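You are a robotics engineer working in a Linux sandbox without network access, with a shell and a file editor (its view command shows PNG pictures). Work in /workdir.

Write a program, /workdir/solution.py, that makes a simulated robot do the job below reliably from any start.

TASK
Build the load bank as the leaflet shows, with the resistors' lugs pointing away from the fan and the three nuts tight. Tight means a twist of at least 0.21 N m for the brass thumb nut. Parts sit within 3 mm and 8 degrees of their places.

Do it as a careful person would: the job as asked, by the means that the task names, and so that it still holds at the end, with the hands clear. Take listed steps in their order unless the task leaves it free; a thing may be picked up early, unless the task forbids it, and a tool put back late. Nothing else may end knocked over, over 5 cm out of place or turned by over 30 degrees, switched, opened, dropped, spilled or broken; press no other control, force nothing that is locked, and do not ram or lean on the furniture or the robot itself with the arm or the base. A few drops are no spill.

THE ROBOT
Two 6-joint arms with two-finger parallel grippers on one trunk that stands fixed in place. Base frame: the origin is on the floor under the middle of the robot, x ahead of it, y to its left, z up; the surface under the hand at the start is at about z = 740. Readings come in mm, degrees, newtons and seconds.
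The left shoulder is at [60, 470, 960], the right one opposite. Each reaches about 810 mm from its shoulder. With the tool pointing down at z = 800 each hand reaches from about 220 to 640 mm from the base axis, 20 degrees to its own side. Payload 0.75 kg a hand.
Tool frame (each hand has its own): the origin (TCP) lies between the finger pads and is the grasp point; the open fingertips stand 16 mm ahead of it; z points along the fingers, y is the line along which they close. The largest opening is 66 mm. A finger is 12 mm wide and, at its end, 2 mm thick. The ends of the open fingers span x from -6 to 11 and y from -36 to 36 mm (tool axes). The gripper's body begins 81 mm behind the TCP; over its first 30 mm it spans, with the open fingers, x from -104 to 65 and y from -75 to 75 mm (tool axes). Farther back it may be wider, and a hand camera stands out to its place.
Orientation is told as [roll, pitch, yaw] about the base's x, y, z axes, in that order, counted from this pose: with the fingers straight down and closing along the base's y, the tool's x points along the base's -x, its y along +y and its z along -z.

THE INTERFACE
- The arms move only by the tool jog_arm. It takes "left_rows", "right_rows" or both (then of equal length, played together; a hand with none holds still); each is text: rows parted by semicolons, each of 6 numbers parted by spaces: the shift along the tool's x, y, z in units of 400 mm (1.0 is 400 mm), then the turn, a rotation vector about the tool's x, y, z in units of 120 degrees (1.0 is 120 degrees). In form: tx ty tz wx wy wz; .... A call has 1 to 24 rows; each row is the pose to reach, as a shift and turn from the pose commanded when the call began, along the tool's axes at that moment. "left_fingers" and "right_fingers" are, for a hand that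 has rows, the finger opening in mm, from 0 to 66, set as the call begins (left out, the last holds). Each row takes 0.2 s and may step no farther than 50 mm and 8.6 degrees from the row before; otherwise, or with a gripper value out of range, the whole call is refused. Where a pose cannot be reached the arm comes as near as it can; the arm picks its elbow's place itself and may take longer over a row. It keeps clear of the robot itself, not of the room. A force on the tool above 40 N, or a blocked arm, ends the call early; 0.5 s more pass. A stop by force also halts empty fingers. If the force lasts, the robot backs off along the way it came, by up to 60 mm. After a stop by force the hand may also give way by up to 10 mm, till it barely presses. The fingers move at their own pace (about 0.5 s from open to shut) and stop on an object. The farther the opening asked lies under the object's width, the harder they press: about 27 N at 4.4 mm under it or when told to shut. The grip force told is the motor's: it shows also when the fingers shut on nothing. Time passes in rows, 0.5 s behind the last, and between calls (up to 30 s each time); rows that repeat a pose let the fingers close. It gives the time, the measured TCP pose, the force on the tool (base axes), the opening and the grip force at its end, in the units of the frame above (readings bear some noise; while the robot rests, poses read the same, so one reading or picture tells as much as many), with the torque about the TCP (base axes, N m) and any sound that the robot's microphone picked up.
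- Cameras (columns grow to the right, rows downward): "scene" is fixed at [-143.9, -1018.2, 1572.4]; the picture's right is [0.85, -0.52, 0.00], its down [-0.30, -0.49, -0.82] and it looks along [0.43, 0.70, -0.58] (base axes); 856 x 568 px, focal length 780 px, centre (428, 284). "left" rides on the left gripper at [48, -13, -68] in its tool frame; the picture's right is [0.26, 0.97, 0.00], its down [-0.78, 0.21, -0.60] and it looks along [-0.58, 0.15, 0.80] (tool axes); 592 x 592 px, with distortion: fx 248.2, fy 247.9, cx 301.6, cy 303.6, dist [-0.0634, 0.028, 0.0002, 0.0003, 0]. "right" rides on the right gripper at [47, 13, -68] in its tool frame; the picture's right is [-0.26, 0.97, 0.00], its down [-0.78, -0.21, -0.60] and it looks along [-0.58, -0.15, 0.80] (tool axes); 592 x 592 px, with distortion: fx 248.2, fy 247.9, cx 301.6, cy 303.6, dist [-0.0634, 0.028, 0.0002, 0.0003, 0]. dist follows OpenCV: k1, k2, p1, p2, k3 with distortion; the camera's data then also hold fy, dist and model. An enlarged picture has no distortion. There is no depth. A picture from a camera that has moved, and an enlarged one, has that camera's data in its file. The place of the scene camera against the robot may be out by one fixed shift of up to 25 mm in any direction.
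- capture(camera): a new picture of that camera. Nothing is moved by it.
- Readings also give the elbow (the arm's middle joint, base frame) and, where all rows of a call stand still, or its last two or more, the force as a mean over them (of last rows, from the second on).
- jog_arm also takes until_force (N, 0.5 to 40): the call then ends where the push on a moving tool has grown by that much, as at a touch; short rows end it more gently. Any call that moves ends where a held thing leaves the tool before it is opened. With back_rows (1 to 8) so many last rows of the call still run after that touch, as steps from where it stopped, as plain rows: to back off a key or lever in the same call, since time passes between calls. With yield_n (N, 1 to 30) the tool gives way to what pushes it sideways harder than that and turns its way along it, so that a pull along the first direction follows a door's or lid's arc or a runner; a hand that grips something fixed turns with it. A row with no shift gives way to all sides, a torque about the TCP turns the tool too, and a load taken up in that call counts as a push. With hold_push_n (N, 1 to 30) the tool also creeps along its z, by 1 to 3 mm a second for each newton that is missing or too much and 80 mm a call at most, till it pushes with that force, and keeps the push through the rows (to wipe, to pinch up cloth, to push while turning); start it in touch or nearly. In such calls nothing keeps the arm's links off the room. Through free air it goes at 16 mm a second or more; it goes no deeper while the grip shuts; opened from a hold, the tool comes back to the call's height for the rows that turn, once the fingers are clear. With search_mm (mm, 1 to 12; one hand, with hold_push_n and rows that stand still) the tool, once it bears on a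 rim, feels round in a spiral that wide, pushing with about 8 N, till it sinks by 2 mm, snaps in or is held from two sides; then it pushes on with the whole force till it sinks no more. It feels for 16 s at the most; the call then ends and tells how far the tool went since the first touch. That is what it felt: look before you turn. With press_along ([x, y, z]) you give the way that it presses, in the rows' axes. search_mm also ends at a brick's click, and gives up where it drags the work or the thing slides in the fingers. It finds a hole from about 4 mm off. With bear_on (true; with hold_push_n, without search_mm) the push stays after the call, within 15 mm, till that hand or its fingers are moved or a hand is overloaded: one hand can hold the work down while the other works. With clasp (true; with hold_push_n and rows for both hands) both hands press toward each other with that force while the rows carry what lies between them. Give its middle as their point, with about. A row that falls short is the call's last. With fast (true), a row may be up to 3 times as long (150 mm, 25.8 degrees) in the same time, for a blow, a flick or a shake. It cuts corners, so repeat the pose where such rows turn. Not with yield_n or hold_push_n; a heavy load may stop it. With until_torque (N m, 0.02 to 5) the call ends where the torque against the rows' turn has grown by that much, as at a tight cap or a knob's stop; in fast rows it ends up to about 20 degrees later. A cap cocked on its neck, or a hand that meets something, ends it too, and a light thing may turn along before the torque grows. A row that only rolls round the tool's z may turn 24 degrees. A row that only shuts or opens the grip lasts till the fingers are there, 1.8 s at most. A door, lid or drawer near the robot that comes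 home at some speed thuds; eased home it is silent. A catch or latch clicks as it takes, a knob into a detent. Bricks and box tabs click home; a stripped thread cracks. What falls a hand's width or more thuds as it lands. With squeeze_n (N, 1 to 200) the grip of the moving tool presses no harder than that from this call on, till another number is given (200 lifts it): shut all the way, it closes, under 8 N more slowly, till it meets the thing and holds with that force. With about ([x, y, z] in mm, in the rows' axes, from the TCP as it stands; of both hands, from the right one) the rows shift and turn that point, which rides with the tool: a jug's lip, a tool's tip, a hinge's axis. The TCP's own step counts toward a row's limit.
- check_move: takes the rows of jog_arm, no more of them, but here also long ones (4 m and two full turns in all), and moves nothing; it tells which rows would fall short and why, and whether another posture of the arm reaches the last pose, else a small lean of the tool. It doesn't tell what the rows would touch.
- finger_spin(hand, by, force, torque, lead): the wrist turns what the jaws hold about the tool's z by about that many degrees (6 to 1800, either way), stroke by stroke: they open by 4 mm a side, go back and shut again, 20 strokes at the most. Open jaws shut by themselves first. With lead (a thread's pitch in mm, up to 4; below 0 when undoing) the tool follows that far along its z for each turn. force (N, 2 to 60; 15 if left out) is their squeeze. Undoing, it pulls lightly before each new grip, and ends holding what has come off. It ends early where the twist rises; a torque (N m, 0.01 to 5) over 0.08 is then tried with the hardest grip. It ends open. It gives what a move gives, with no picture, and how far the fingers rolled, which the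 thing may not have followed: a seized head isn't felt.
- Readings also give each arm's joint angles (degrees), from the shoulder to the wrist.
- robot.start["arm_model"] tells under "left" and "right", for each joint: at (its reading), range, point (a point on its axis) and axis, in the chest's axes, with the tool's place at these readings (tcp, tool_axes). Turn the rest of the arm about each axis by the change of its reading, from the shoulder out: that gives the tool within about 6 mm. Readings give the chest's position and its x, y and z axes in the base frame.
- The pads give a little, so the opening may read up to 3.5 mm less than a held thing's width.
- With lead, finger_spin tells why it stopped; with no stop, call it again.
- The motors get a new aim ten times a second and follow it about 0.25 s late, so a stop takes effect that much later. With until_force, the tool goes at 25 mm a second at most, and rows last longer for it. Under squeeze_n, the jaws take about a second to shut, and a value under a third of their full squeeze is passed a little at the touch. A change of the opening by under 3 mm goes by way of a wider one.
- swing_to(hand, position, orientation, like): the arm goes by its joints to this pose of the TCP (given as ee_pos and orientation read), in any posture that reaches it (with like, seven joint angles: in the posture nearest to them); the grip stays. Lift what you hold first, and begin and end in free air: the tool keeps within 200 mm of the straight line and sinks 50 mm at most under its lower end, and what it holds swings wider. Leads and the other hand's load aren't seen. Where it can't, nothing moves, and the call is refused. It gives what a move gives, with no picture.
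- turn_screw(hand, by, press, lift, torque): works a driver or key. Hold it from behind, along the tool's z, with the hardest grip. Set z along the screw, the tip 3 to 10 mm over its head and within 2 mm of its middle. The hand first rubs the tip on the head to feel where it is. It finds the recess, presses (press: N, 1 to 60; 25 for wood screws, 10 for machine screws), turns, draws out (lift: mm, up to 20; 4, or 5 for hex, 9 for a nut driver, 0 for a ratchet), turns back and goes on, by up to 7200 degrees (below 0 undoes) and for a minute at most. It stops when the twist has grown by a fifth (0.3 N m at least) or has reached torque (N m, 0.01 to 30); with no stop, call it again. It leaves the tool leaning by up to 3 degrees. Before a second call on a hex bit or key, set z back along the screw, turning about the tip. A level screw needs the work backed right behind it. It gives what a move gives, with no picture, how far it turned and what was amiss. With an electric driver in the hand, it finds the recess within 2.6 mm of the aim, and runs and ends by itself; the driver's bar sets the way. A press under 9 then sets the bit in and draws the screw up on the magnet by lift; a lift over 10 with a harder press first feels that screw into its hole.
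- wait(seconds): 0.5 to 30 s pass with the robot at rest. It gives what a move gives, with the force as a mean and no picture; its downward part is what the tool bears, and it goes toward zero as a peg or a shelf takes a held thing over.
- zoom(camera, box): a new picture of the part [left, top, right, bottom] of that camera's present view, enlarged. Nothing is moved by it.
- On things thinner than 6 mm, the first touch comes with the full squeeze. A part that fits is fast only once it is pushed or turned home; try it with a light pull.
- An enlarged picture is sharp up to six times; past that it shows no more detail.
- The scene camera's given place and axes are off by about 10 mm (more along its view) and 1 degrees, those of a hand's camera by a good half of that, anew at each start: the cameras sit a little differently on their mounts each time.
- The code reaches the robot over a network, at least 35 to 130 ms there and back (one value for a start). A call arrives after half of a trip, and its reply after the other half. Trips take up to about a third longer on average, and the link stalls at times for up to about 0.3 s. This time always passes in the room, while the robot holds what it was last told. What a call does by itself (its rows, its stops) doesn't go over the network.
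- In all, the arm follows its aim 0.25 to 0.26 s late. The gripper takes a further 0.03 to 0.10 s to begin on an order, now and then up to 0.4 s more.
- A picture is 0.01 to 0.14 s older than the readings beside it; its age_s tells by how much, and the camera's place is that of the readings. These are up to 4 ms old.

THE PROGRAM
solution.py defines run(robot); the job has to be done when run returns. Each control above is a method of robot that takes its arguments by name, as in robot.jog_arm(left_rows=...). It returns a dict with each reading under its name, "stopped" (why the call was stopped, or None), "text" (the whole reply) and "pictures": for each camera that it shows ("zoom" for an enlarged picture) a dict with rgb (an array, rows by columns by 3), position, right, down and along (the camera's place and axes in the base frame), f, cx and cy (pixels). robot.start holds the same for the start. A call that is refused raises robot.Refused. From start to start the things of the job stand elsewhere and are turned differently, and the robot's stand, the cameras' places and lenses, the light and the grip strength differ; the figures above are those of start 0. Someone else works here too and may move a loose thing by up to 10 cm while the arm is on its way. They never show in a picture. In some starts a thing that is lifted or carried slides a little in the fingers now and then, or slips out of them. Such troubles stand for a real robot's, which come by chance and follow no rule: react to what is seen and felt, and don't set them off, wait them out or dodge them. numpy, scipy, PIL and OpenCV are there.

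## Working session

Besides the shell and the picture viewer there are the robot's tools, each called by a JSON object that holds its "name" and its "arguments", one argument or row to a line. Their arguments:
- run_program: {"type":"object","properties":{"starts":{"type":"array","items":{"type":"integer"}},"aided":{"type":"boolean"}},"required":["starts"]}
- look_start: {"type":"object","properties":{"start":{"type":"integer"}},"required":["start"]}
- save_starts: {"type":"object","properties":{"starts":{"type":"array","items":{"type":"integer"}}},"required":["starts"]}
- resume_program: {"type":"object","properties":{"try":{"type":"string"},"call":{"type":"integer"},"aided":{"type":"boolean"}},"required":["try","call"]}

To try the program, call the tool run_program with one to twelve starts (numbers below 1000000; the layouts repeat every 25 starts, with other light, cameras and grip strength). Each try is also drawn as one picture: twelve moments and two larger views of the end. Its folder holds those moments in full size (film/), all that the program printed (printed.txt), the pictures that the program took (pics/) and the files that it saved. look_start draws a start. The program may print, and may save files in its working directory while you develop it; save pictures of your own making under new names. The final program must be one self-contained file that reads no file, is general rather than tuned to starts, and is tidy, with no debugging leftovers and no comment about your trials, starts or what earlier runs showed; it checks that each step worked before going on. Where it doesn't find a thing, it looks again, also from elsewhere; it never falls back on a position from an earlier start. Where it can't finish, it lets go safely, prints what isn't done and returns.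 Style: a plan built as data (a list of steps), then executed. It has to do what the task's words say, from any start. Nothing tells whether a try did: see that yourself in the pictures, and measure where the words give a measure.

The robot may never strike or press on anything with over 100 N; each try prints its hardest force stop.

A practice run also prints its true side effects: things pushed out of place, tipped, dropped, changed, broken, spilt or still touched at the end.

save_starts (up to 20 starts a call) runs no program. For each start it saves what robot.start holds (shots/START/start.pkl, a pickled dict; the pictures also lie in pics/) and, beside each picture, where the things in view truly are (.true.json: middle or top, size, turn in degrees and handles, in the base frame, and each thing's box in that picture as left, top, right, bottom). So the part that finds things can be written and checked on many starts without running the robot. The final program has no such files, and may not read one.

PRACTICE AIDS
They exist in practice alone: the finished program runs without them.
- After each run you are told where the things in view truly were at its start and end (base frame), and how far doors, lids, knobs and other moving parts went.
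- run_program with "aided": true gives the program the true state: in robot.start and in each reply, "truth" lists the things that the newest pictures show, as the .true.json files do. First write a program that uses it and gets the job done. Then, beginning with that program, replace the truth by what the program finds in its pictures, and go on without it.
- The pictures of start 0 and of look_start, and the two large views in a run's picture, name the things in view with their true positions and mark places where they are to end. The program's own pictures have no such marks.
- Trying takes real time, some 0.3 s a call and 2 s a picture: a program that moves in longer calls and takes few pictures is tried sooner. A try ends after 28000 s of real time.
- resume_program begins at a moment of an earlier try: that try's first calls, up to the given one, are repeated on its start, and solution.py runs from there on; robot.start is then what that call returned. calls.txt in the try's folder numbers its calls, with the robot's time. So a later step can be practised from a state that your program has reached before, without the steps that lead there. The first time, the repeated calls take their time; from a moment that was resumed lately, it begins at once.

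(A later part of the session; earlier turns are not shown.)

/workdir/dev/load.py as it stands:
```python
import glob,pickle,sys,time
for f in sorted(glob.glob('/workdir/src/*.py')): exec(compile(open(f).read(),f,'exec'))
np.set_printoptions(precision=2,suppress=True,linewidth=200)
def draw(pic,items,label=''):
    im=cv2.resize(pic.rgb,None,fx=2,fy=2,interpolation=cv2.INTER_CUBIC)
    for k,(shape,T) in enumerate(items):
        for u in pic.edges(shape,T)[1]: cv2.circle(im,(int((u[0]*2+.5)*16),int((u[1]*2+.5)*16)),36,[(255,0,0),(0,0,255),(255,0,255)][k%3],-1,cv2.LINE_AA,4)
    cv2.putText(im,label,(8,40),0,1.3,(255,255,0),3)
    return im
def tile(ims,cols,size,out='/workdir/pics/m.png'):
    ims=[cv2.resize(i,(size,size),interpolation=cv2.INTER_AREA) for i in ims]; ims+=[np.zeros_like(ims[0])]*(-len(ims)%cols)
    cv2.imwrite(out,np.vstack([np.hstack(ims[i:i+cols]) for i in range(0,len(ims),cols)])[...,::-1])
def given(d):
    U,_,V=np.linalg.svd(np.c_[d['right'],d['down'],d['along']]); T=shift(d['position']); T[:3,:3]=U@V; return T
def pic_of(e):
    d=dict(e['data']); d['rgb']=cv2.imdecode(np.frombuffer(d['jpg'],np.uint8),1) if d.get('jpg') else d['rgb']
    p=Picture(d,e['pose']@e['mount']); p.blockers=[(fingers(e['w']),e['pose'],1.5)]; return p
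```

{"name": "run_program", "arguments": {
  "starts": [73,81,83,75,78,59,62,40,42,44,45,47]
}}

```text
start 73: the program ran to its end; ended at 2276 s after 1543 calls; force stops 0; side effects: none; picture: runs/029_start73/film.png
truly, at the start (base frame, mm): ceramic bush middle [355.0, 88.0, 752.0], turned -55.0 degrees; ceramic bush middle [445.0, -220.0, 758.0], turned 180.0 degrees; green resistor middle [677.0, -56.0, 793.0], turned -95.0 degrees; ceramic bush middle [462.0, -52.0, 756.0], turned 154.0 degrees; ceramic bush middle [445.0, -280.0, 758.0], turned 180.0 degrees; brown resistor middle [380.0, -310.0, 793.0], turned 140.0 degrees; ceramic bush middle [351.0, 313.0, 748.0], turned -87.0 degrees; ceramic bush middle [445.0, -340.0, 758.0], turned 180.0 degrees; black resistor middle [680.0, 84.0, 793.0], turned 100.0 degrees; red tie bar middle [645.0, 210.0, 763.0], turned -90.0 degrees; cooling fan middle [514.0, -426.0, 778.0], turned 83.0 degrees; brass thumb nut middle [388.0, 202.0, 755.0], turned -63.0 degrees; brass thumb nut middle [502.0, -296.0, 755.0], turned -120.0 degrees; brass thumb nut middle [537.0, 117.0, 755.0], turned 129.0 degrees; load bank kit board middle [545.0, -40.0, 750.0], turned -90.0 degrees; load bank base middle [570.0, -40.0, 818.0], turned -90.0 degrees
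truly, at the end (base frame, mm): ceramic bush middle [512.0, 14.0, 766.0], turned 83.0 degrees; ceramic bush middle [517.0, -49.0, 859.0], turned -26.0 degrees; green resistor middle [506.0, 14.0, 813.0], turned -86.0 degrees; ceramic bush middle [517.0, -50.0, 766.0], turned 127.0 degrees; ceramic bush middle [512.0, 15.0, 859.0], turned -41.0 degrees; brown resistor middle [511.0, -50.0, 813.0], turned -86.0 degrees; ceramic bush middle [521.0, -114.0, 766.0], turned -173.0 degrees; black resistor middle [515.0, -115.0, 813.0], turned -86.0 degrees; red tie bar middle [517.0, -50.0, 871.0], turned -87.0 degrees; cooling fan middle [582.0, -45.0, 788.0], turned -86.0 degrees; brass thumb nut middle [512.0, 15.0, 881.0], turned 49.0 degrees; brass thumb nut middle [516.0, -50.0, 881.0], turned 80.0 degrees; brass thumb nut middle [521.0, -115.0, 881.0], turned -70.0 degrees
The load bank is built and its nuts are tight.
steps [75, 138, 215, 267, 318, 394, 457, 761, 842, 883, 923, 961, 1007, 1393, 1807, 2183, 2226] legs 21 events [] nuts [0.53, 0.44, 0.35, 0.41, 0.36]

start 81: the program ran to its end; ended at 1578 s after 1085 calls; force stops 0; side effects: none; picture: runs/029_start81/film.png
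truly, at the start (base frame, mm): ceramic bush middle [643.0, 100.0, 756.0], turned -2.0 degrees; ceramic bush middle [395.0, -320.0, 758.0], turned 180.0 degrees; green resistor middle [630.0, -119.0, 793.0], turned 108.0 degrees; ceramic bush middle [301.0, 166.0, 748.0], turned 158.0 degrees; ceramic bush middle [395.0, -380.0, 758.0], turned 180.0 degrees; brown resistor middle [480.0, -506.0, 793.0], turned -172.0 degrees; ceramic bush middle [392.0, -31.0, 756.0], turned -128.0 degrees; ceramic bush middle [395.0, -440.0, 758.0], turned 180.0 degrees; black resistor middle [428.0, 91.0, 793.0], turned 82.0 degrees; red tie bar middle [595.0, 110.0, 763.0], turned -90.0 degrees; cooling fan middle [587.0, -470.0, 778.0], turned 177.0 degrees; brass thumb nut middle [657.0, -188.0, 755.0], turned 128.0 degrees; brass thumb nut middle [299.0, -287.0, 754.0], turned 84.0 degrees; brass thumb nut middle [390.0, -118.0, 755.0], turned -70.0 degrees; load bank base middle [520.0, -140.0, 818.0], turned -90.0 degrees; load bank kit board middle [495.0, -140.0, 750.0], turned -90.0 degrees
truly, at the end (base frame, mm): ceramic bush middle [494.0, -205.0, 766.0], turned 151.0 degrees; ceramic bush middle [493.0, -75.0, 859.0], turned -30.0 degrees; green resistor middle [487.0, -76.0, 813.0], turned -90.0 degrees; brown resistor middle [487.0, -140.0, 813.0], turned -89.0 degrees; ceramic bush middle [494.0, -140.0, 859.0], turned 75.0 degrees; black resistor middle [488.0, -204.0, 813.0], turned -89.0 degrees; red tie bar middle [493.0, -139.0, 871.0], turned -90.0 degrees; cooling fan middle [559.0, -139.0, 788.0], turned -90.0 degrees; brass thumb nut middle [494.0, -140.0, 881.0], turned 48.0 degrees; brass thumb nut middle [494.0, -205.0, 881.0], turned 176.0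 degrees
The load bank is built and its nuts are tight.
steps [69, 69, 112, 157, 250, 375, 447, 496, 576, 626, 675, 707, 750, 1097, 1280, 1507, 1549] legs 21 events [] nuts [0.44, 0.35, 0.34, 0.44, 0.41]

start 83: the program ran to its end; ended at 1333 s after 959 calls; force stops 0; side effects: none; picture: runs/029_start83/film.png
truly, at the start (base frame, mm): ceramic bush middle [516.0, 169.0, 756.0], turned -32.0 degrees; ceramic bush middle [395.0, -370.0, 758.0], turned 180.0 degrees; green resistor middle [400.0, 141.0, 793.0], turned -98.0 degrees; ceramic bush middle [659.0, -140.0, 756.0], turned 27.0 degrees; ceramic bush middle [395.0, -430.0, 758.0], turned 180.0 degrees; brown resistor middle [566.0, -452.0, 793.0], turned -61.0 degrees; ceramic bush middle [458.0, 120.0, 756.0], turned 46.0 degrees; ceramic bush middle [395.0, -490.0, 758.0], turned 180.0 degrees; black resistor middle [333.0, 45.0, 793.0], turned -65.0 degrees; red tie bar middle [595.0, 60.0, 763.0], turned -90.0 degrees; cooling fan middle [378.0, -295.0, 778.0], turned -152.0 degrees; brass thumb nut middle [422.0, -58.0, 755.0], turned 78.0 degrees; brass thumb nut middle [411.0, 15.0, 755.0], turned 78.0 degrees; brass thumb nut middle [668.0, -69.0, 755.0], turned -100.0 degrees; load bank kit board middle [495.0, -190.0, 750.0], turned -90.0 degrees; load bank base middle [520.0, -190.0, 818.0], turned -90.0 degrees
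truly, at the end (base frame, mm): ceramic bush middle [495.0, -191.0, 766.0], turned -31.0 degrees; ceramic bush middle [495.0, -255.0, 859.0], turned -180.0 degrees; green resistor middle [488.0, -126.0, 813.0], turned -97.0 degrees; ceramic bush middle [494.0, -126.0, 766.0], turned -3.0 degrees; ceramic bush middle [494.0, -126.0, 859.0], turned 90.0 degrees; brown resistor middle [489.0, -190.0, 813.0], turned -89.0 degrees; ceramic bush middle [495.0, -255.0, 766.0], turned -117.0 degrees; ceramic bush middle [495.0, -190.0, 859.0], turned -180.0 degrees; black resistor middle [488.0, -255.0, 813.0], turned -86.0 degrees; red tie bar middle [494.0, -190.0, 871.0], turned 91.0 degrees; cooling fan middle [561.0, -190.0, 788.0], turned -90.0 degrees; brass thumb nut middle [494.0, -125.0, 881.0], turned -75.0 degrees; brass thumb nut middle [494.0, -190.0, 881.0], turned 48.0 degrees; brass thumb nut middle [494.0, -255.0, 882.0], turned -169.0 degrees
The load bank is built and its nuts are tight.
steps [72, 72, 117, 175, 259, 347, 435, 494, 541, 582, 620, 653, 731, 935, 1106, 1288, 1305] legs 18 events [] nuts [0.33, 0.32, 0.36, 0.32, 0.31]

start 75: the program ran to its end; ended at 1355 s after 859 calls; force stops 0; side effects: none; picture: runs/029_start75/film.png
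truly, at the start (base frame, mm): ceramic bush middle [409.0, 192.0, 756.0], turned 115.0 degrees; ceramic bush middle [395.0, -370.0, 758.0], turned 180.0 degrees; green resistor middle [641.0, -121.0, 793.0], turned -34.0 degrees; ceramic bush middle [387.0, 127.0, 756.0], turned 71.0 degrees; ceramic bush middle [395.0, -430.0, 758.0], turned 180.0 degrees; brown resistor middle [440.0, -325.0, 793.0], turned 95.0 degrees; ceramic bush middle [305.0, -14.0, 748.0], turned -118.0 degrees; ceramic bush middle [395.0, -490.0, 758.0], turned 180.0 degrees; black resistor middle [509.0, 53.0, 793.0], turned 82.0 degrees; red tie bar middle [595.0, 60.0, 763.0], turned -90.0 degrees; cooling fan middle [540.0, -499.0, 778.0], turned 136.0 degrees; brass thumb nut middle [323.0, -145.0, 755.0], turned -117.0 degrees; brass thumb nut middle [312.0, -209.0, 751.0], turned -108.0 degrees; brass thumb nut middle [649.0, -323.0, 755.0], turned -18.0 degrees; load bank kit board middle [495.0, -190.0, 750.0], turned -90.0 degrees; load bank base middle [520.0, -190.0, 818.0], turned -90.0 degrees
truly, at the end (base frame, mm): ceramic bush middle [495.0, -254.0, 766.0], turned 55.0 degrees; ceramic bush middle [495.0, -125.0, 859.0], turned -30.0 degrees; green resistor middle [490.0, -125.0, 813.0], turned -91.0 degrees; ceramic bush middle [495.0, -190.0, 766.0], turned -20.0 degrees; ceramic bush middle [495.0, -190.0, 859.0], turned -180.0 degrees; brown resistor middle [487.0, -190.0, 813.0], turned -90.0 degrees; ceramic bush middle [495.0, -125.0, 766.0], turned -118.0 degrees; ceramic bush middle [496.0, -255.0, 859.0], turned 180.0 degrees; black resistor middle [489.0, -255.0, 813.0], turned -89.0 degrees; red tie bar middle [540.0, -143.0, 775.0], turned 63.0 degrees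; cooling fan middle [562.0, -190.0, 788.0], turned 90.0 degrees; brass thumb nut middle [323.0, -145.0, 755.0], turned -117.0 degrees; brass thumb nut middle [312.0, -209.0, 751.0], turned -108.0 degrees; brass thumb nut middle [649.0, -323.0, 755.0], turned -18.0 degrees
tie bar over the rods: the tie bar slipped out of the fingers; looking again
Giving up: no tie bar can be found and brought to its place
Not done: tie bar over the rods; nut tight on the left rod; nut tight on the middle rod; nut tight on the right rod
steps [84, 84, 123, 175, 222, 303, 354, 409, 490, 535, 572, 606] legs 14 events [(679, 'stopped in row|')] nuts []

start 78: the program ran to its end; ended at 1554 s after 1011 calls; force stops 0; side effects: none; picture: runs/029_start78/film.png
truly, at the start (base frame, mm): ceramic bush middle [596.0, -52.0, 756.0], turned -128.0 degrees; ceramic bush middle [345.0, -220.0, 758.0], turned 180.0 degrees; green resistor middle [403.0, 128.0, 793.0], turned -32.0 degrees; ceramic bush middle [423.0, 322.0, 756.0], turned 122.0 degrees; ceramic bush middle [345.0, -280.0, 758.0], turned 180.0 degrees; brown resistor middle [313.0, -430.0, 793.0], turned 6.0 degrees; ceramic bush middle [497.0, 150.0, 756.0], turned 179.0 degrees; ceramic bush middle [345.0, -340.0, 758.0], turned 180.0 degrees; black resistor middle [605.0, 77.0, 793.0], turned 145.0 degrees; red tie bar middle [545.0, 210.0, 763.0], turned -90.0 degrees; cooling fan middle [599.0, -217.0, 778.0], turned -63.0 degrees; brass thumb nut middle [293.0, 46.0, 755.0], turned -26.0 degrees; brass thumb nut middle [608.0, 143.0, 755.0], turned -62.0 degrees; brass thumb nut middle [287.0, -306.0, 755.0], turned -177.0 degrees; load bank base middle [470.0, -40.0, 818.0], turned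 -90.0 degrees; load bank kit board middle [445.0, -40.0, 750.0], turned -90.0 degrees
truly, at the end (base frame, mm): ceramic bush middle [445.0, -105.0, 766.0], turned -79.0 degrees; ceramic bush middle [445.0, 24.0, 859.0], turned -60.0 degrees; green resistor middle [438.0, 23.0, 813.0], turned -91.0 degrees; ceramic bush middle [445.0, 24.0, 766.0], turned -133.0 degrees; ceramic bush middle [445.0, -40.0, 859.0], turned -60.0 degrees; brown resistor middle [439.0, -41.0, 813.0], turned -90.0 degrees; ceramic bush middle [446.0, -41.0, 766.0], turned 74.0 degrees; black resistor middle [438.0, -105.0, 813.0], turned -89.0 degrees; red tie bar middle [446.0, -41.0, 871.0], turned -90.0 degrees; cooling fan middle [512.0, -40.0, 788.0], turned 90.0 degrees; brass thumb nut middle [445.0, 24.0, 881.0], turned 40.0 degrees; brass thumb nut middle [445.0, -106.0, 881.0], turned 138.0 degrees; brass thumb nut middle [445.0, -41.0, 881.0], turned -150.0 degrees
The load bank is built and its nuts are tight.
steps [75, 75, 146, 199, 250, 298, 347, 394, 502, 543, 588, 645, 684, 1087, 1264, 1465, 1520] legs 16 events [] nuts [0.41, 0.33, 0.32, 0.37, 0.35]

start 59: the program ran to its end; ended at 1625 s after 1054 calls; force stops 0; side effects: none; picture: runs/029_start59/film.png
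truly, at the start (base frame, mm): ceramic bush middle [390.0, -23.0, 756.0], turned 63.0 degrees; ceramic bush middle [395.0, -320.0, 758.0], turned 180.0 degrees; green resistor middle [665.0, 109.0, 793.0], turned 2.0 degrees; ceramic bush middle [305.0, -226.0, 752.0], turned 22.0 degrees; ceramic bush middle [395.0, -380.0, 758.0], turned 180.0 degrees; brown resistor middle [389.0, -521.0, 793.0], turned 151.0 degrees; ceramic bush middle [452.0, 232.0, 756.0], turned 96.0 degrees; ceramic bush middle [395.0, -440.0, 758.0], turned 180.0 degrees; black resistor middle [389.0, 120.0, 793.0], turned 28.0 degrees; red tie bar middle [595.0, 110.0, 763.0], turned -90.0 degrees; cooling fan middle [635.0, -232.0, 778.0], turned 107.0 degrees; brass thumb nut middle [339.0, 212.0, 755.0], turned -76.0 degrees; brass thumb nut middle [314.0, -11.0, 752.0], turned 99.0 degrees; brass thumb nut middle [499.0, -466.0, 755.0], turned -34.0 degrees; load bank base middle [520.0, -140.0, 818.0], turned -90.0 degrees; load bank kit board middle [495.0, -140.0, 750.0], turned -90.0 degrees
truly, at the end (base frame, mm): ceramic bush middle [495.0, -140.0, 766.0], turned 48.0 degrees; ceramic bush middle [494.0, -75.0, 859.0], turned -29.0 degrees; green resistor middle [487.0, -74.0, 813.0], turned -91.0 degrees; ceramic bush middle [494.0, -75.0, 766.0], turned -169.0 degrees; ceramic bush middle [494.0, -140.0, 859.0], turned 105.0 degrees; brown resistor middle [488.0, -140.0, 813.0], turned -90.0 degrees; ceramic bush middle [495.0, -205.0, 766.0], turned 164.0 degrees; ceramic bush middle [495.0, -205.0, 859.0], turned -165.0 degrees; black resistor middle [488.0, -204.0, 813.0], turned -91.0 degrees; red tie bar middle [495.0, -139.0, 871.0], turned -90.0 degrees; cooling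 fan middle [560.0, -139.0, 788.0], turned 90.0 degrees; brass thumb nut middle [494.0, -205.0, 881.0], turned 31.0 degrees; brass thumb nut middle [494.0, -140.0, 881.0], turned -103.0 degrees; brass thumb nut middle [494.0, -75.0, 881.0], turned -25.0 degrees
The load bank is built and its nuts are tight.
steps [79, 79, 155, 205, 250, 335, 460, 508, 567, 610, 658, 702, 743, 1118, 1329, 1546, 1590] legs 18 events [] nuts [0.48, 0.34, 0.33, 0.41, 0.39]

start 62: the program ran to its end; ended at 1455 s after 1003 calls; force stops 0; side effects: none; picture: runs/029_start62/film.png
truly, at the start (base frame, mm): ceramic bush middle [383.0, 179.0, 756.0], turned 179.0 degrees; ceramic bush middle [345.0, -270.0, 758.0], turned 180.0 degrees; green resistor middle [439.0, 61.0, 793.0], turned 98.0 degrees; ceramic bush middle [326.0, 262.0, 756.0], turned 111.0 degrees; ceramic bush middle [345.0, -330.0, 758.0], turned 180.0 degrees; brown resistor middle [298.0, -22.0, 793.0], turned 20.0 degrees; ceramic bush middle [278.0, -88.0, 756.0], turned -121.0 degrees; ceramic bush middle [345.0, -390.0, 758.0], turned 180.0 degrees; black resistor middle [296.0, 148.0, 793.0], turned -173.0 degrees; red tie bar middle [545.0, 160.0, 763.0], turned -90.0 degrees; cooling fan middle [606.0, -160.0, 778.0], turned -102.0 degrees; brass thumb nut middle [387.0, 267.0, 755.0], turned -143.0 degrees; brass thumb nut middle [391.0, 127.0, 755.0], turned -75.0 degrees; brass thumb nut middle [274.0, 82.0, 755.0], turned 142.0 degrees; load bank base middle [470.0, -90.0, 818.0], turned -90.0 degrees; load bank kit board middle [445.0, -90.0, 750.0], turned -90.0 degrees
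truly, at the end (base frame, mm): ceramic bush middle [444.0, -25.0, 766.0], turned -30.0 degrees; green resistor middle [438.0, -25.0, 813.0], turned -90.0 degrees; ceramic bush middle [445.0, -155.0, 766.0], turned 164.0 degrees; ceramic bush middle [444.0, -155.0, 859.0], turned -105.0 degrees; brown resistor middle [437.0, -89.0, 813.0], turned -88.0 degrees; ceramic bush middle [444.0, -89.0, 766.0], turned -166.0 degrees; ceramic bush middle [444.0, -90.0, 859.0], turned -180.0 degrees; black resistor middle [438.0, -155.0, 813.0], turned -89.0 degrees; red tie bar middle [444.0, -90.0, 871.0], turned -90.0 degrees; cooling fan middle [510.0, -89.0, 788.0], turned -90.0 degrees; brass thumb nut middle [444.0, -155.0, 881.0], turned -107.0 degrees; brass thumb nut middle [444.0, -90.0, 881.0], turned 138.0 degrees; brass thumb nut middle [444.0, -25.0, 881.0], turned 33.0 degrees
The load bank is built and its nuts are tight.
steps [80, 80, 117, 173, 224, 337, 419, 463, 527, 569, 614, 649, 685, 1030, 1204, 1391, 1430] legs 16 events [] nuts [0.48, 0.35, 0.34, 0.35, 0.41]

start 40: the program ran to its end; ended at 1792 s after 1150 calls; force stops 0; side effects: none; picture: runs/029_start40/film.png
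truly, at the start (base frame, mm): ceramic bush middle [346.0, -55.0, 756.0], turned -170.0 degrees; ceramic bush middle [395.0, -220.0, 758.0], turned 180.0 degrees; green resistor middle [379.0, -127.0, 793.0], turned -115.0 degrees; ceramic bush middle [657.0, 250.0, 756.0], turned 2.0 degrees; ceramic bush middle [395.0, -280.0, 758.0], turned 180.0 degrees; brown resistor middle [526.0, -361.0, 793.0], turned -117.0 degrees; ceramic bush middle [313.0, 309.0, 754.0], turned 61.0 degrees; ceramic bush middle [395.0, -340.0, 758.0], turned 180.0 degrees; black resistor middle [326.0, 216.0, 793.0], turned -107.0 degrees; red tie bar middle [595.0, 210.0, 763.0], turned -90.0 degrees; cooling fan middle [323.0, -320.0, 778.0], turned 124.0 degrees; brass thumb nut middle [504.0, 218.0, 755.0], turned -159.0 degrees; brass thumb nut middle [417.0, 107.0, 755.0], turned -55.0 degrees; brass thumb nut middle [468.0, -383.0, 755.0], turned -99.0 degrees; load bank kit board middle [495.0, -40.0, 750.0], turned -90.0 degrees; load bank base middle [520.0, -40.0, 818.0], turned -90.0 degrees
truly, at the end (base frame, mm): ceramic bush middle [496.0, -40.0, 766.0], turned -111.0 degrees; ceramic bush middle [495.0, -40.0, 859.0], turned -60.0 degrees; green resistor middle [490.0, 24.0, 813.0], turned -92.0 degrees; ceramic bush middle [496.0, 24.0, 766.0], turned -29.0 degrees; ceramic bush middle [496.0, -105.0, 859.0], turned 151.0 degrees; brown resistor middle [490.0, -39.0, 813.0], turned -90.0 degrees; ceramic bush middle [496.0, -105.0, 766.0], turned 179.0 degrees; ceramic bush middle [496.0, 24.0, 859.0], turned -32.0 degrees; black resistor middle [489.0, -105.0, 813.0], turned -86.0 degrees; red tie bar middle [496.0, -40.0, 871.0], turned -90.0 degrees; cooling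 fan middle [561.0, -40.0, 788.0], turned 90.0 degrees; brass thumb nut middle [495.0, -105.0, 881.0], turned 176.0 degrees; brass thumb nut middle [496.0, 25.0, 881.0], turned -71.0 degrees; brass thumb nut middle [495.0, -40.0, 881.0], turned 16.0 degrees
The load bank is built and its nuts are tight.
steps [86, 86, 120, 174, 221, 322, 382, 433, 529, 573, 614, 652, 687, 1109, 1495, 1688, 1739] legs 17 events [] nuts [0.34, 0.33, 0.3, 0.3, 0.29]

start 42: the program ran to its end; ended at 1518 s after 1027 calls; force stops 0; side effects: none; picture: runs/029_start42/film.png
truly, at the start (base frame, mm): ceramic bush middle [383.0, 141.0, 756.0], turned 80.0 degrees; ceramic bush middle [345.0, -420.0, 758.0], turned 180.0 degrees; green resistor middle [476.0, 51.0, 793.0], turned 176.0 degrees; ceramic bush middle [260.0, -196.0, 753.0], turned 154.0 degrees; ceramic bush middle [345.0, -480.0, 758.0], turned 180.0 degrees; brown resistor middle [380.0, -593.0, 793.0], turned -119.0 degrees; ceramic bush middle [317.0, 124.0, 756.0], turned -58.0 degrees; ceramic bush middle [345.0, -540.0, 758.0], turned 180.0 degrees; black resistor middle [273.0, 30.0, 793.0], turned -131.0 degrees; red tie bar middle [545.0, 10.0, 763.0], turned -90.0 degrees; cooling fan middle [604.0, -337.0, 778.0], turned 105.0 degrees; brass thumb nut middle [292.0, -494.0, 755.0], turned -5.0 degrees; brass thumb nut middle [579.0, -121.0, 755.0], turned -149.0 degrees; brass thumb nut middle [564.0, -525.0, 755.0], turned 25.0 degrees; load bank base middle [470.0, -240.0, 818.0], turned -90.0 degrees; load bank kit board middle [445.0, -240.0, 750.0], turned -90.0 degrees
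truly, at the end (base frame, mm): ceramic bush middle [443.0, -306.0, 859.0], turned 105.0 degrees; ceramic bush middle [443.0, -306.0, 766.0], turned 51.0 degrees; green resistor middle [436.0, -177.0, 813.0], turned -84.0 degrees; ceramic bush middle [443.0, -176.0, 766.0], turned -105.0 degrees; ceramic bush middle [443.0, -177.0, 859.0], turned -60.0 degrees; brown resistor middle [437.0, -242.0, 813.0], turned -89.0 degrees; ceramic bush middle [443.0, -241.0, 766.0], turned -103.0 degrees; ceramic bush middle [443.0, -241.0, 859.0], turned 180.0 degrees; black resistor middle [437.0, -306.0, 813.0], turned -90.0 degrees; red tie bar middle [443.0, -240.0, 871.0], turned 90.0 degrees; cooling fan middle [510.0, -241.0, 788.0], turned 90.0 degrees; brass thumb nut middle [443.0, -241.0, 881.0], turned 17.0 degrees; brass thumb nut middle [443.0, -306.0, 882.0], turned -41.0 degrees; brass thumb nut middle [443.0, -176.0, 881.0], turned 142.0 degrees; load bank kit board middle [444.0, -241.0, 750.0], turned -90.0 degrees; load bank base middle [468.0, -241.0, 818.0], turned -90.0 degrees
nut tight on the right rod: the nut slipped out of the fingers; looking again
The load bank is built and its nuts are tight.
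steps [75, 75, 111, 168, 208, 317, 379, 422, 470, 522, 561, 859, 908, 1106, 1270, 1470, 1486] legs 22 events [(1294, 'stopped in row|')] nuts [0.4, 0.37, 0.36, 0.42, 0.35]

start 44: the program ran to its end; ended at 1867 s after 1257 calls; force stops 0; side effects: none; picture: runs/029_start44/film.png
truly, at the start (base frame, mm): ceramic bush middle [651.0, 112.0, 756.0], turned 27.0 degrees; ceramic bush middle [395.0, -170.0, 758.0], turned 180.0 degrees; green resistor middle [447.0, 253.0, 793.0], turned 80.0 degrees; ceramic bush middle [342.0, 167.0, 756.0], turned -68.0 degrees; ceramic bush middle [395.0, -230.0, 758.0], turned 180.0 degrees; brown resistor middle [334.0, -240.0, 793.0], turned -100.0 degrees; ceramic bush middle [496.0, 368.0, 756.0], turned 61.0 degrees; ceramic bush middle [395.0, -290.0, 758.0], turned 180.0 degrees; black resistor middle [328.0, 62.0, 793.0], turned -73.0 degrees; red tie bar middle [595.0, 260.0, 763.0], turned -90.0 degrees; cooling fan middle [466.0, -364.0, 778.0], turned 159.0 degrees; brass thumb nut middle [447.0, -217.0, 755.0], turned 177.0 degrees; brass thumb nut middle [306.0, -130.0, 747.0], turned 106.0 degrees; brass thumb nut middle [575.0, -232.0, 755.0], turned 123.0 degrees; load bank kit board middle [495.0, 10.0, 750.0], turned -90.0 degrees; load bank base middle [520.0, 10.0, 818.0], turned -90.0 degrees
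truly, at the end (base frame, mm): ceramic bush middle [497.0, -54.0, 766.0], turned 27.0 degrees; ceramic bush middle [497.0, 76.0, 859.0], turned -75.0 degrees; green resistor middle [491.0, 76.0, 813.0], turned -90.0 degrees; ceramic bush middle [496.0, 11.0, 766.0], turned 82.0 degrees; ceramic bush middle [496.0, 10.0, 859.0], turned -60.0 degrees; brown resistor middle [490.0, 11.0, 813.0], turned -90.0 degrees; ceramic bush middle [497.0, 76.0, 766.0], turned -103.0 degrees; black resistor middle [490.0, -54.0, 813.0], turned -90.0 degrees; red tie bar middle [497.0, 11.0, 871.0], turned -90.0 degrees; cooling fan middle [562.0, 11.0, 788.0], turned -90.0 degrees; brass thumb nut middle [496.0, 10.0, 881.0], turned -50.0 degrees; brass thumb nut middle [496.0, 75.0, 881.0], turned 31.0 degrees; brass thumb nut middle [496.0, -55.0, 881.0], turned 34.0 degrees
The load bank is built and its nuts are tight.
steps [77, 77, 140, 200, 253, 312, 387, 452, 489, 522, 563, 598, 638, 1004, 1421, 1777, 1821] legs 16 events [] nuts [0.3, 0.36, 0.48, 0.25, 0.37]

start 45: the program ran to its end; ended at 1423 s after 971 calls; force stops 0; side effects: none; picture: runs/029_start45/film.png
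truly, at the start (base frame, mm): ceramic bush middle [366.0, -153.0, 756.0], turned 95.0 degrees; ceramic bush middle [395.0, -470.0, 758.0], turned 180.0 degrees; green resistor middle [498.0, -119.0, 793.0], turned 156.0 degrees; ceramic bush middle [305.0, 49.0, 752.0], turned -129.0 degrees; ceramic bush middle [395.0, -530.0, 758.0], turned 180.0 degrees; brown resistor middle [364.0, -402.0, 793.0], turned -163.0 degrees; ceramic bush middle [631.0, -234.0, 756.0], turned 159.0 degrees; ceramic bush middle [395.0, -590.0, 758.0], turned 180.0 degrees; black resistor middle [541.0, -15.0, 793.0], turned -167.0 degrees; red tie bar middle [595.0, -40.0, 763.0], turned -90.0 degrees; cooling fan middle [457.0, -601.0, 778.0], turned -139.0 degrees; brass thumb nut middle [554.0, -456.0, 755.0], turned 96.0 degrees; brass thumb nut middle [477.0, -22.0, 755.0], turned -57.0 degrees; brass thumb nut middle [330.0, -254.0, 755.0], turned 176.0 degrees; load bank base middle [520.0, -290.0, 818.0], turned -90.0 degrees; load bank kit board middle [495.0, -290.0, 750.0], turned -90.0 degrees
truly, at the end (base frame, mm): ceramic bush middle [492.0, -225.0, 766.0], turned 95.0 degrees; green resistor middle [485.0, -225.0, 813.0], turned -89.0 degrees; ceramic bush middle [493.0, -356.0, 766.0], turned -130.0 degrees; ceramic bush middle [493.0, -290.0, 859.0], turned -45.0 degrees; brown resistor middle [487.0, -290.0, 813.0], turned -91.0 degrees; ceramic bush middle [493.0, -291.0, 766.0], turned -66.0 degrees; black resistor middle [487.0, -356.0, 813.0], turned -86.0 degrees; red tie bar middle [494.0, -291.0, 871.0], turned -90.0 degrees; cooling fan middle [559.0, -290.0, 788.0], turned 90.0 degrees; brass thumb nut middle [493.0, -225.0, 881.0], turned -15.0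 degrees; brass thumb nut middle [493.0, -355.0, 881.0], turned -128.0 degrees; brass thumb nut middle [493.0, -290.0, 881.0], turned 78.0 degrees; load bank kit board middle [495.0, -290.0, 750.0], turned -90.0 degrees; load bank base middle [518.0, -290.0, 818.0], turned -90.0 degrees
The load bank is built and its nuts are tight.
steps [131, 131, 178, 222, 274, 531, 573, 622, 667, 705, 748, 786, 821, 1008, 1192, 1382, 1398] legs 15 events [] nuts [0.35, 0.29, 0.33, 0.36, 0.3]

start 47: the program ran to its end; ended at 1804 s after 1200 calls; force stops 0; side effects: none; picture: runs/029_start47/film.png
truly, at the start (base frame, mm): ceramic bush middle [331.0, 213.0, 756.0], turned -48.0 degrees; ceramic bush middle [395.0, -270.0, 758.0], turned 180.0 degrees; green resistor middle [498.0, 231.0, 793.0], turned -85.0 degrees; ceramic bush middle [532.0, 285.0, 756.0], turned 48.0 degrees; ceramic bush middle [395.0, -330.0, 758.0], turned 180.0 degrees; brown resistor middle [388.0, -205.0, 793.0], turned -44.0 degrees; ceramic bush middle [656.0, 160.0, 756.0], turned -24.0 degrees; ceramic bush middle [395.0, -390.0, 758.0], turned 180.0 degrees; black resistor middle [407.0, 282.0, 793.0], turned 47.0 degrees; red tie bar middle [595.0, 160.0, 763.0], turned -90.0 degrees; cooling fan middle [521.0, -399.0, 778.0], turned 128.0 degrees; brass thumb nut middle [334.0, -4.0, 755.0], turned -73.0 degrees; brass thumb nut middle [412.0, 167.0, 755.0], turned -109.0 degrees; brass thumb nut middle [322.0, -210.0, 755.0], turned 34.0 degrees; load bank kit board middle [495.0, -90.0, 750.0], turned -90.0 degrees; load bank base middle [520.0, -90.0, 818.0], turned -90.0 degrees
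truly, at the end (base frame, mm): ceramic bush middle [488.0, -25.0, 766.0], turned -165.0 degrees; green resistor middle [482.0, -26.0, 813.0], turned -89.0 degrees; ceramic bush middle [490.0, -90.0, 766.0], turned 139.0 degrees; brown resistor middle [483.0, -91.0, 813.0], turned -88.0 degrees; ceramic bush middle [494.0, -155.0, 766.0], turned -68.0 degrees; black resistor middle [488.0, -155.0, 813.0], turned -88.0 degrees; red tie bar middle [490.0, -91.0, 871.0], turned -87.0 degrees; cooling fan middle [556.0, -87.0, 788.0], turned -87.0 degrees; brass thumb nut middle [488.0, -25.0, 881.0], turned -127.0 degrees; brass thumb nut middle [413.0, 167.0, 755.0], turned -109.0 degrees; brass thumb nut middle [491.0, -90.0, 881.0], turned 130.0 degrees
Giving up: it did not work out in many tries
Not done: nut tight on the right rod
steps [71, 71, 113, 162, 225, 329, 419, 488, 575, 623, 666, 703, 741, 1135, 1514] legs 33 events [] nuts [0.56, 0.44]
```

```bash
cd /workdir && rm -rf runs/029*/pics; python3 dev/log.py 029_start47 "" 1510 1600 | cut -c1-130 | head -50; python3 dev/log.py 029_start75 "" 600 740 | cut -c1-130
```

```text
## nut tight on the middle rod
1494 1514 r nut done best=0.44 gap=0.15
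## nut tight on the right rod
1496 1514 r leg nut c2.7 [-110.  258.    0.][45. 45.] seat
1500 1517 r register q0.55 n42 -3.7 0.9 -0.0 -0.1 0.0 0.2
1502 1517 r sight q0.91 14.7 1.9 0.9 -0.5 0.1 0.0
1504 1517 r spot [-186.5  335. ]
1506 1517 r spot [-229.   262.5]
1508 1517 r spot [-229.  335.]
1510 1517 r spot [-189.   287.5]
1512 1517 r spot [-229.  230.]
1514 1517 r spot [-229.  300.]
1520 1530 l register q1.00 n24 0.3 -0.0 0.2 0.0 -0.1 -0.0
1522 1530 l sight q0.69 -13.1 -2.7 0.5 1.3 -0.7 0.0
1523 1530 r leg nut c2.6 [-108.  258.    1.][46. 45.] seat
1529 1539 r register q0.57 n43 -3.5 1.1 0.0 -0.1 0.0 0.2
1531 1539 r spot [-186.5  330. ]
1533 1539 r spot [-229.  260.]
1535 1539 r spot [-189.   282.5]
1537 1539 r spot [-74.  277.5]
1539 1539 r spot [-229.  345.]
1541 1539 r spot [-229.   227.5]
1543 1539 r spot [-229.   307.5]
1547 1545 r register q0.73 n22 5.0 -0.1 2.2 -0.3 0.2 -1.2
1549 1545 r sight q0.84 12.2 2.0 -0.5 -1.5 0.9 0.0
1550 1545 l leg nut c2.8 [-95. 260.   0.][7. 8.][-150.   95.    0.]
1556 1555 l register q0.70 n46 0.8 0.4 0.4 -0.0 0.0 -0.0
1558 1555 l sight q0.80 -12.5 -2.3 0.8 -0.4 -2.2 0.2
1564 1565 r register q0.71 n20 5.1 0.1 2.3 -0.3 0.3 -1.2
1566 1565 r sight q0.86 13.0 2.4 -0.1 -0.3 0.3 0.0
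1567 1565 l leg nut c2.8 [-95. 260.   0.][7. 8.][-150.   95.    0.]
1573 1575 l register q0.75 n38 -0.1 0.3 -0.1 -0.0 0.1 -0.0
1577 1578 l register q1.00 n23 0.1 0.3 0.3 0.0 -0.0 -0.0
1579 1578 l sight q0.76 -12.9 -3.3 1.1 -0.1 -0.7 0.1
1580 1578 r leg nut c2.7 [-108.  257.    1.][45. 45.] seat
1586 1586 r register q0.56 n42 -3.5 1.2 0.0 -0.1 0.0 0.2
1588 1586 r spot [-186.5  327.5]
1590 1586 r spot [-229.   262.5]
1592 1586 r spot [-229.  325.]
1594 1586 r spot [-186.5  285. ]
1596 1586 r spot [-74.  277.5]
1598 1586 r spot [-229.   227.5]
1600 1586 r spot [-229.  295.]
1602 1586 r spot [-221.5  352.5]
1604 1586 r spot [-189.   257.5]
1608 1594 r register q0.72 n21 5.3 -0.1 2.3 -0.3 0.2 -1.3
1610 1594 r sight q0.85 12.6 3.3 -0.4 0.1 0.6 -0.1
1611 1594 l leg nut c2.8 [-95. 260.   1.][7. 8.][-150.   95.    0.]
## upper bush on the right rod
728 601 r descend 0.3 -0.0 -0.5 -0.1 0.2 -0.2 F[2. 0. 6.]
730 602 r descend 0.3 0.0 1.2 0.0 0.1 -0.1 F[0. 0. 9.]
732 602 r hold q0.90 -0.0 -0.0 0.0 0.0 0.1 0.0
736 606 r register q0.84 n115 -0.4 0.3 -0.2 -0.1 -0.0 -0.1
738 606 r sight q0.99 0.4 -0.2 -0.2 -0.0 0.0 0.0
739 606 r inspect quality=0.99 count=69.31 miss=[ 0.48 -0.19  0.05]
## tie bar over the rods
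741 606 l leg tie bar c10.2 [ 74. 252.  12.][45. 45.][-135.  -10.    0.]
747 617 l register q1.00 n120 -0.5 1.5 -0.0 -0.2 -0.0 0.0
751 619 l register q1.00 n53 0.9 -0.3 -0.4 -0.2 0.1 -0.3
753 619 l sight q1.00 0.7 -1.7 1.7 0.4 -0.9 -0.0
758 625 l at grasp 1.0 0.3 -0.4 1.1 -0.3 -0.0 F[18. -6. -4.]
759 626 l shut w33.2 f32.8
762 628 l hold q0.99 0.2 1.1 0.9 -0.3 1.0 1.2
766 636 l register q1.00 n33 -0.8 0.0 -0.1 -0.1 0.1 0.1
768 636 l hold q1.00 -0.0 -0.1 0.0 0.2 -0.2 0.2
771 639 l descend 0.7 -0.9 2.8 -0.1 -0.3 -0.1 F[-4.  6.  8.]
774 644 r leg tie bar c1.3 [-134.  -11.    0.][7. 8.] seat
780 655 r register q0.96 n113 -0.8 0.2 -0.2 -0.1 -0.1 0.0
784 657 r register q1.00 n56 0.4 -0.4 -0.0 -0.1 -0.0 -0.0
786 657 r sight q1.00 -0.0 0.6 0.6 0.1 -0.2 0.2
793 665 r at grasp -0.2 0.4 -0.8 0.1 0.1 -0.0 F[ 2.  1. -1.]
794 666 r shut w33.5 f33.1
797 668 r hold q0.97 -0.2 0.1 0.3 0.2 -0.1 0.0
799 680 - event what=stopped in row 15 (right hand): the held thing left the tool; the commanded pose is now the measured one|
804 685 r register q0.81 n105 0.6 0.0 0.2 0.0 0.1 0.2
806 685 r sight q0.26 -1.1 1.0 -3.0 0.5 -0.5 0.1
807 685 r inspect quality=0.26 count=40.52 miss=[ 1.46 -3.03  0.7 ]
811 688 r register q0.81 n109 0.2 0.0 -0.2 0.0 0.0 -0.1
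813 688 r sight q0.32 -1.5 -1.9 -1.9 -0.6 0.4 0.1
814 688 r inspect quality=0.32 count=48.39 miss=[ 2.4  -1.91  0.69]
818 692 r register q0.76 n110 -0.7 0.1 -0.2 -0.0 -0.2 0.1
820 692 r sight q0.32 -8.0 1.1 12.2 -1.0 -0.2 0.1
821 692 r inspect quality=0.32 count=46.79 miss=[ 8.03 12.19  1.07]
825 696 r register q0.78 n172 0.6 0.0 0.4 -0.0 0.1 -0.1
827 696 r spot [ 68.5 122.5]
829 696 r spot [41. 70.]
831 696 r spot [56.  97.5]
835 704 r register q0.83 n202 -0.3 -0.2 -0.2 0.0 -0.1 -0.0
837 704 r sight q0.72 -1.1 -1.3 -1.2 -1.9 5.3 0.5
839 704 r spot [ 73.5 115. ]
841 704 r spot [16.  22.5]
843 704 r spot [ 91.  132.5]
847 711 r register q0.86 n179 0.2 1.0 0.4 -0.0 0.1 -0.1
849 711 r spot [ 68.5 127.5]
851 711 r spot [51.  92.5]
853 711 r spot [ 81.  152.5] nut [ 53. 128.  13.] tilt 80
857 718 r register q0.83 n198 -0.2 -0.6 0.1 -0.0 0.1 -0.0
859 718 r spot [13.5 15. ]
861 718 r spot [63.5 95. ]
867 729 l register q1.00 n74 -0.5 -0.3 -0.1 0.1 -0.1 -0.0
871 731 l register q0.90 n93 0.1 0.3 -0.3 -0.0 -0.0 -0.0
873 731 l spot [68.5 70. ]
875 731 l spot [93.5 87.5]
877 731 l spot [71.  47.5]
879 731 l spot [61.  92.5]
881 731 l spot [-11.5  97.5]
883 731 l spot [46.  62.5]
885 731 l spot [108.5 110. ]
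```

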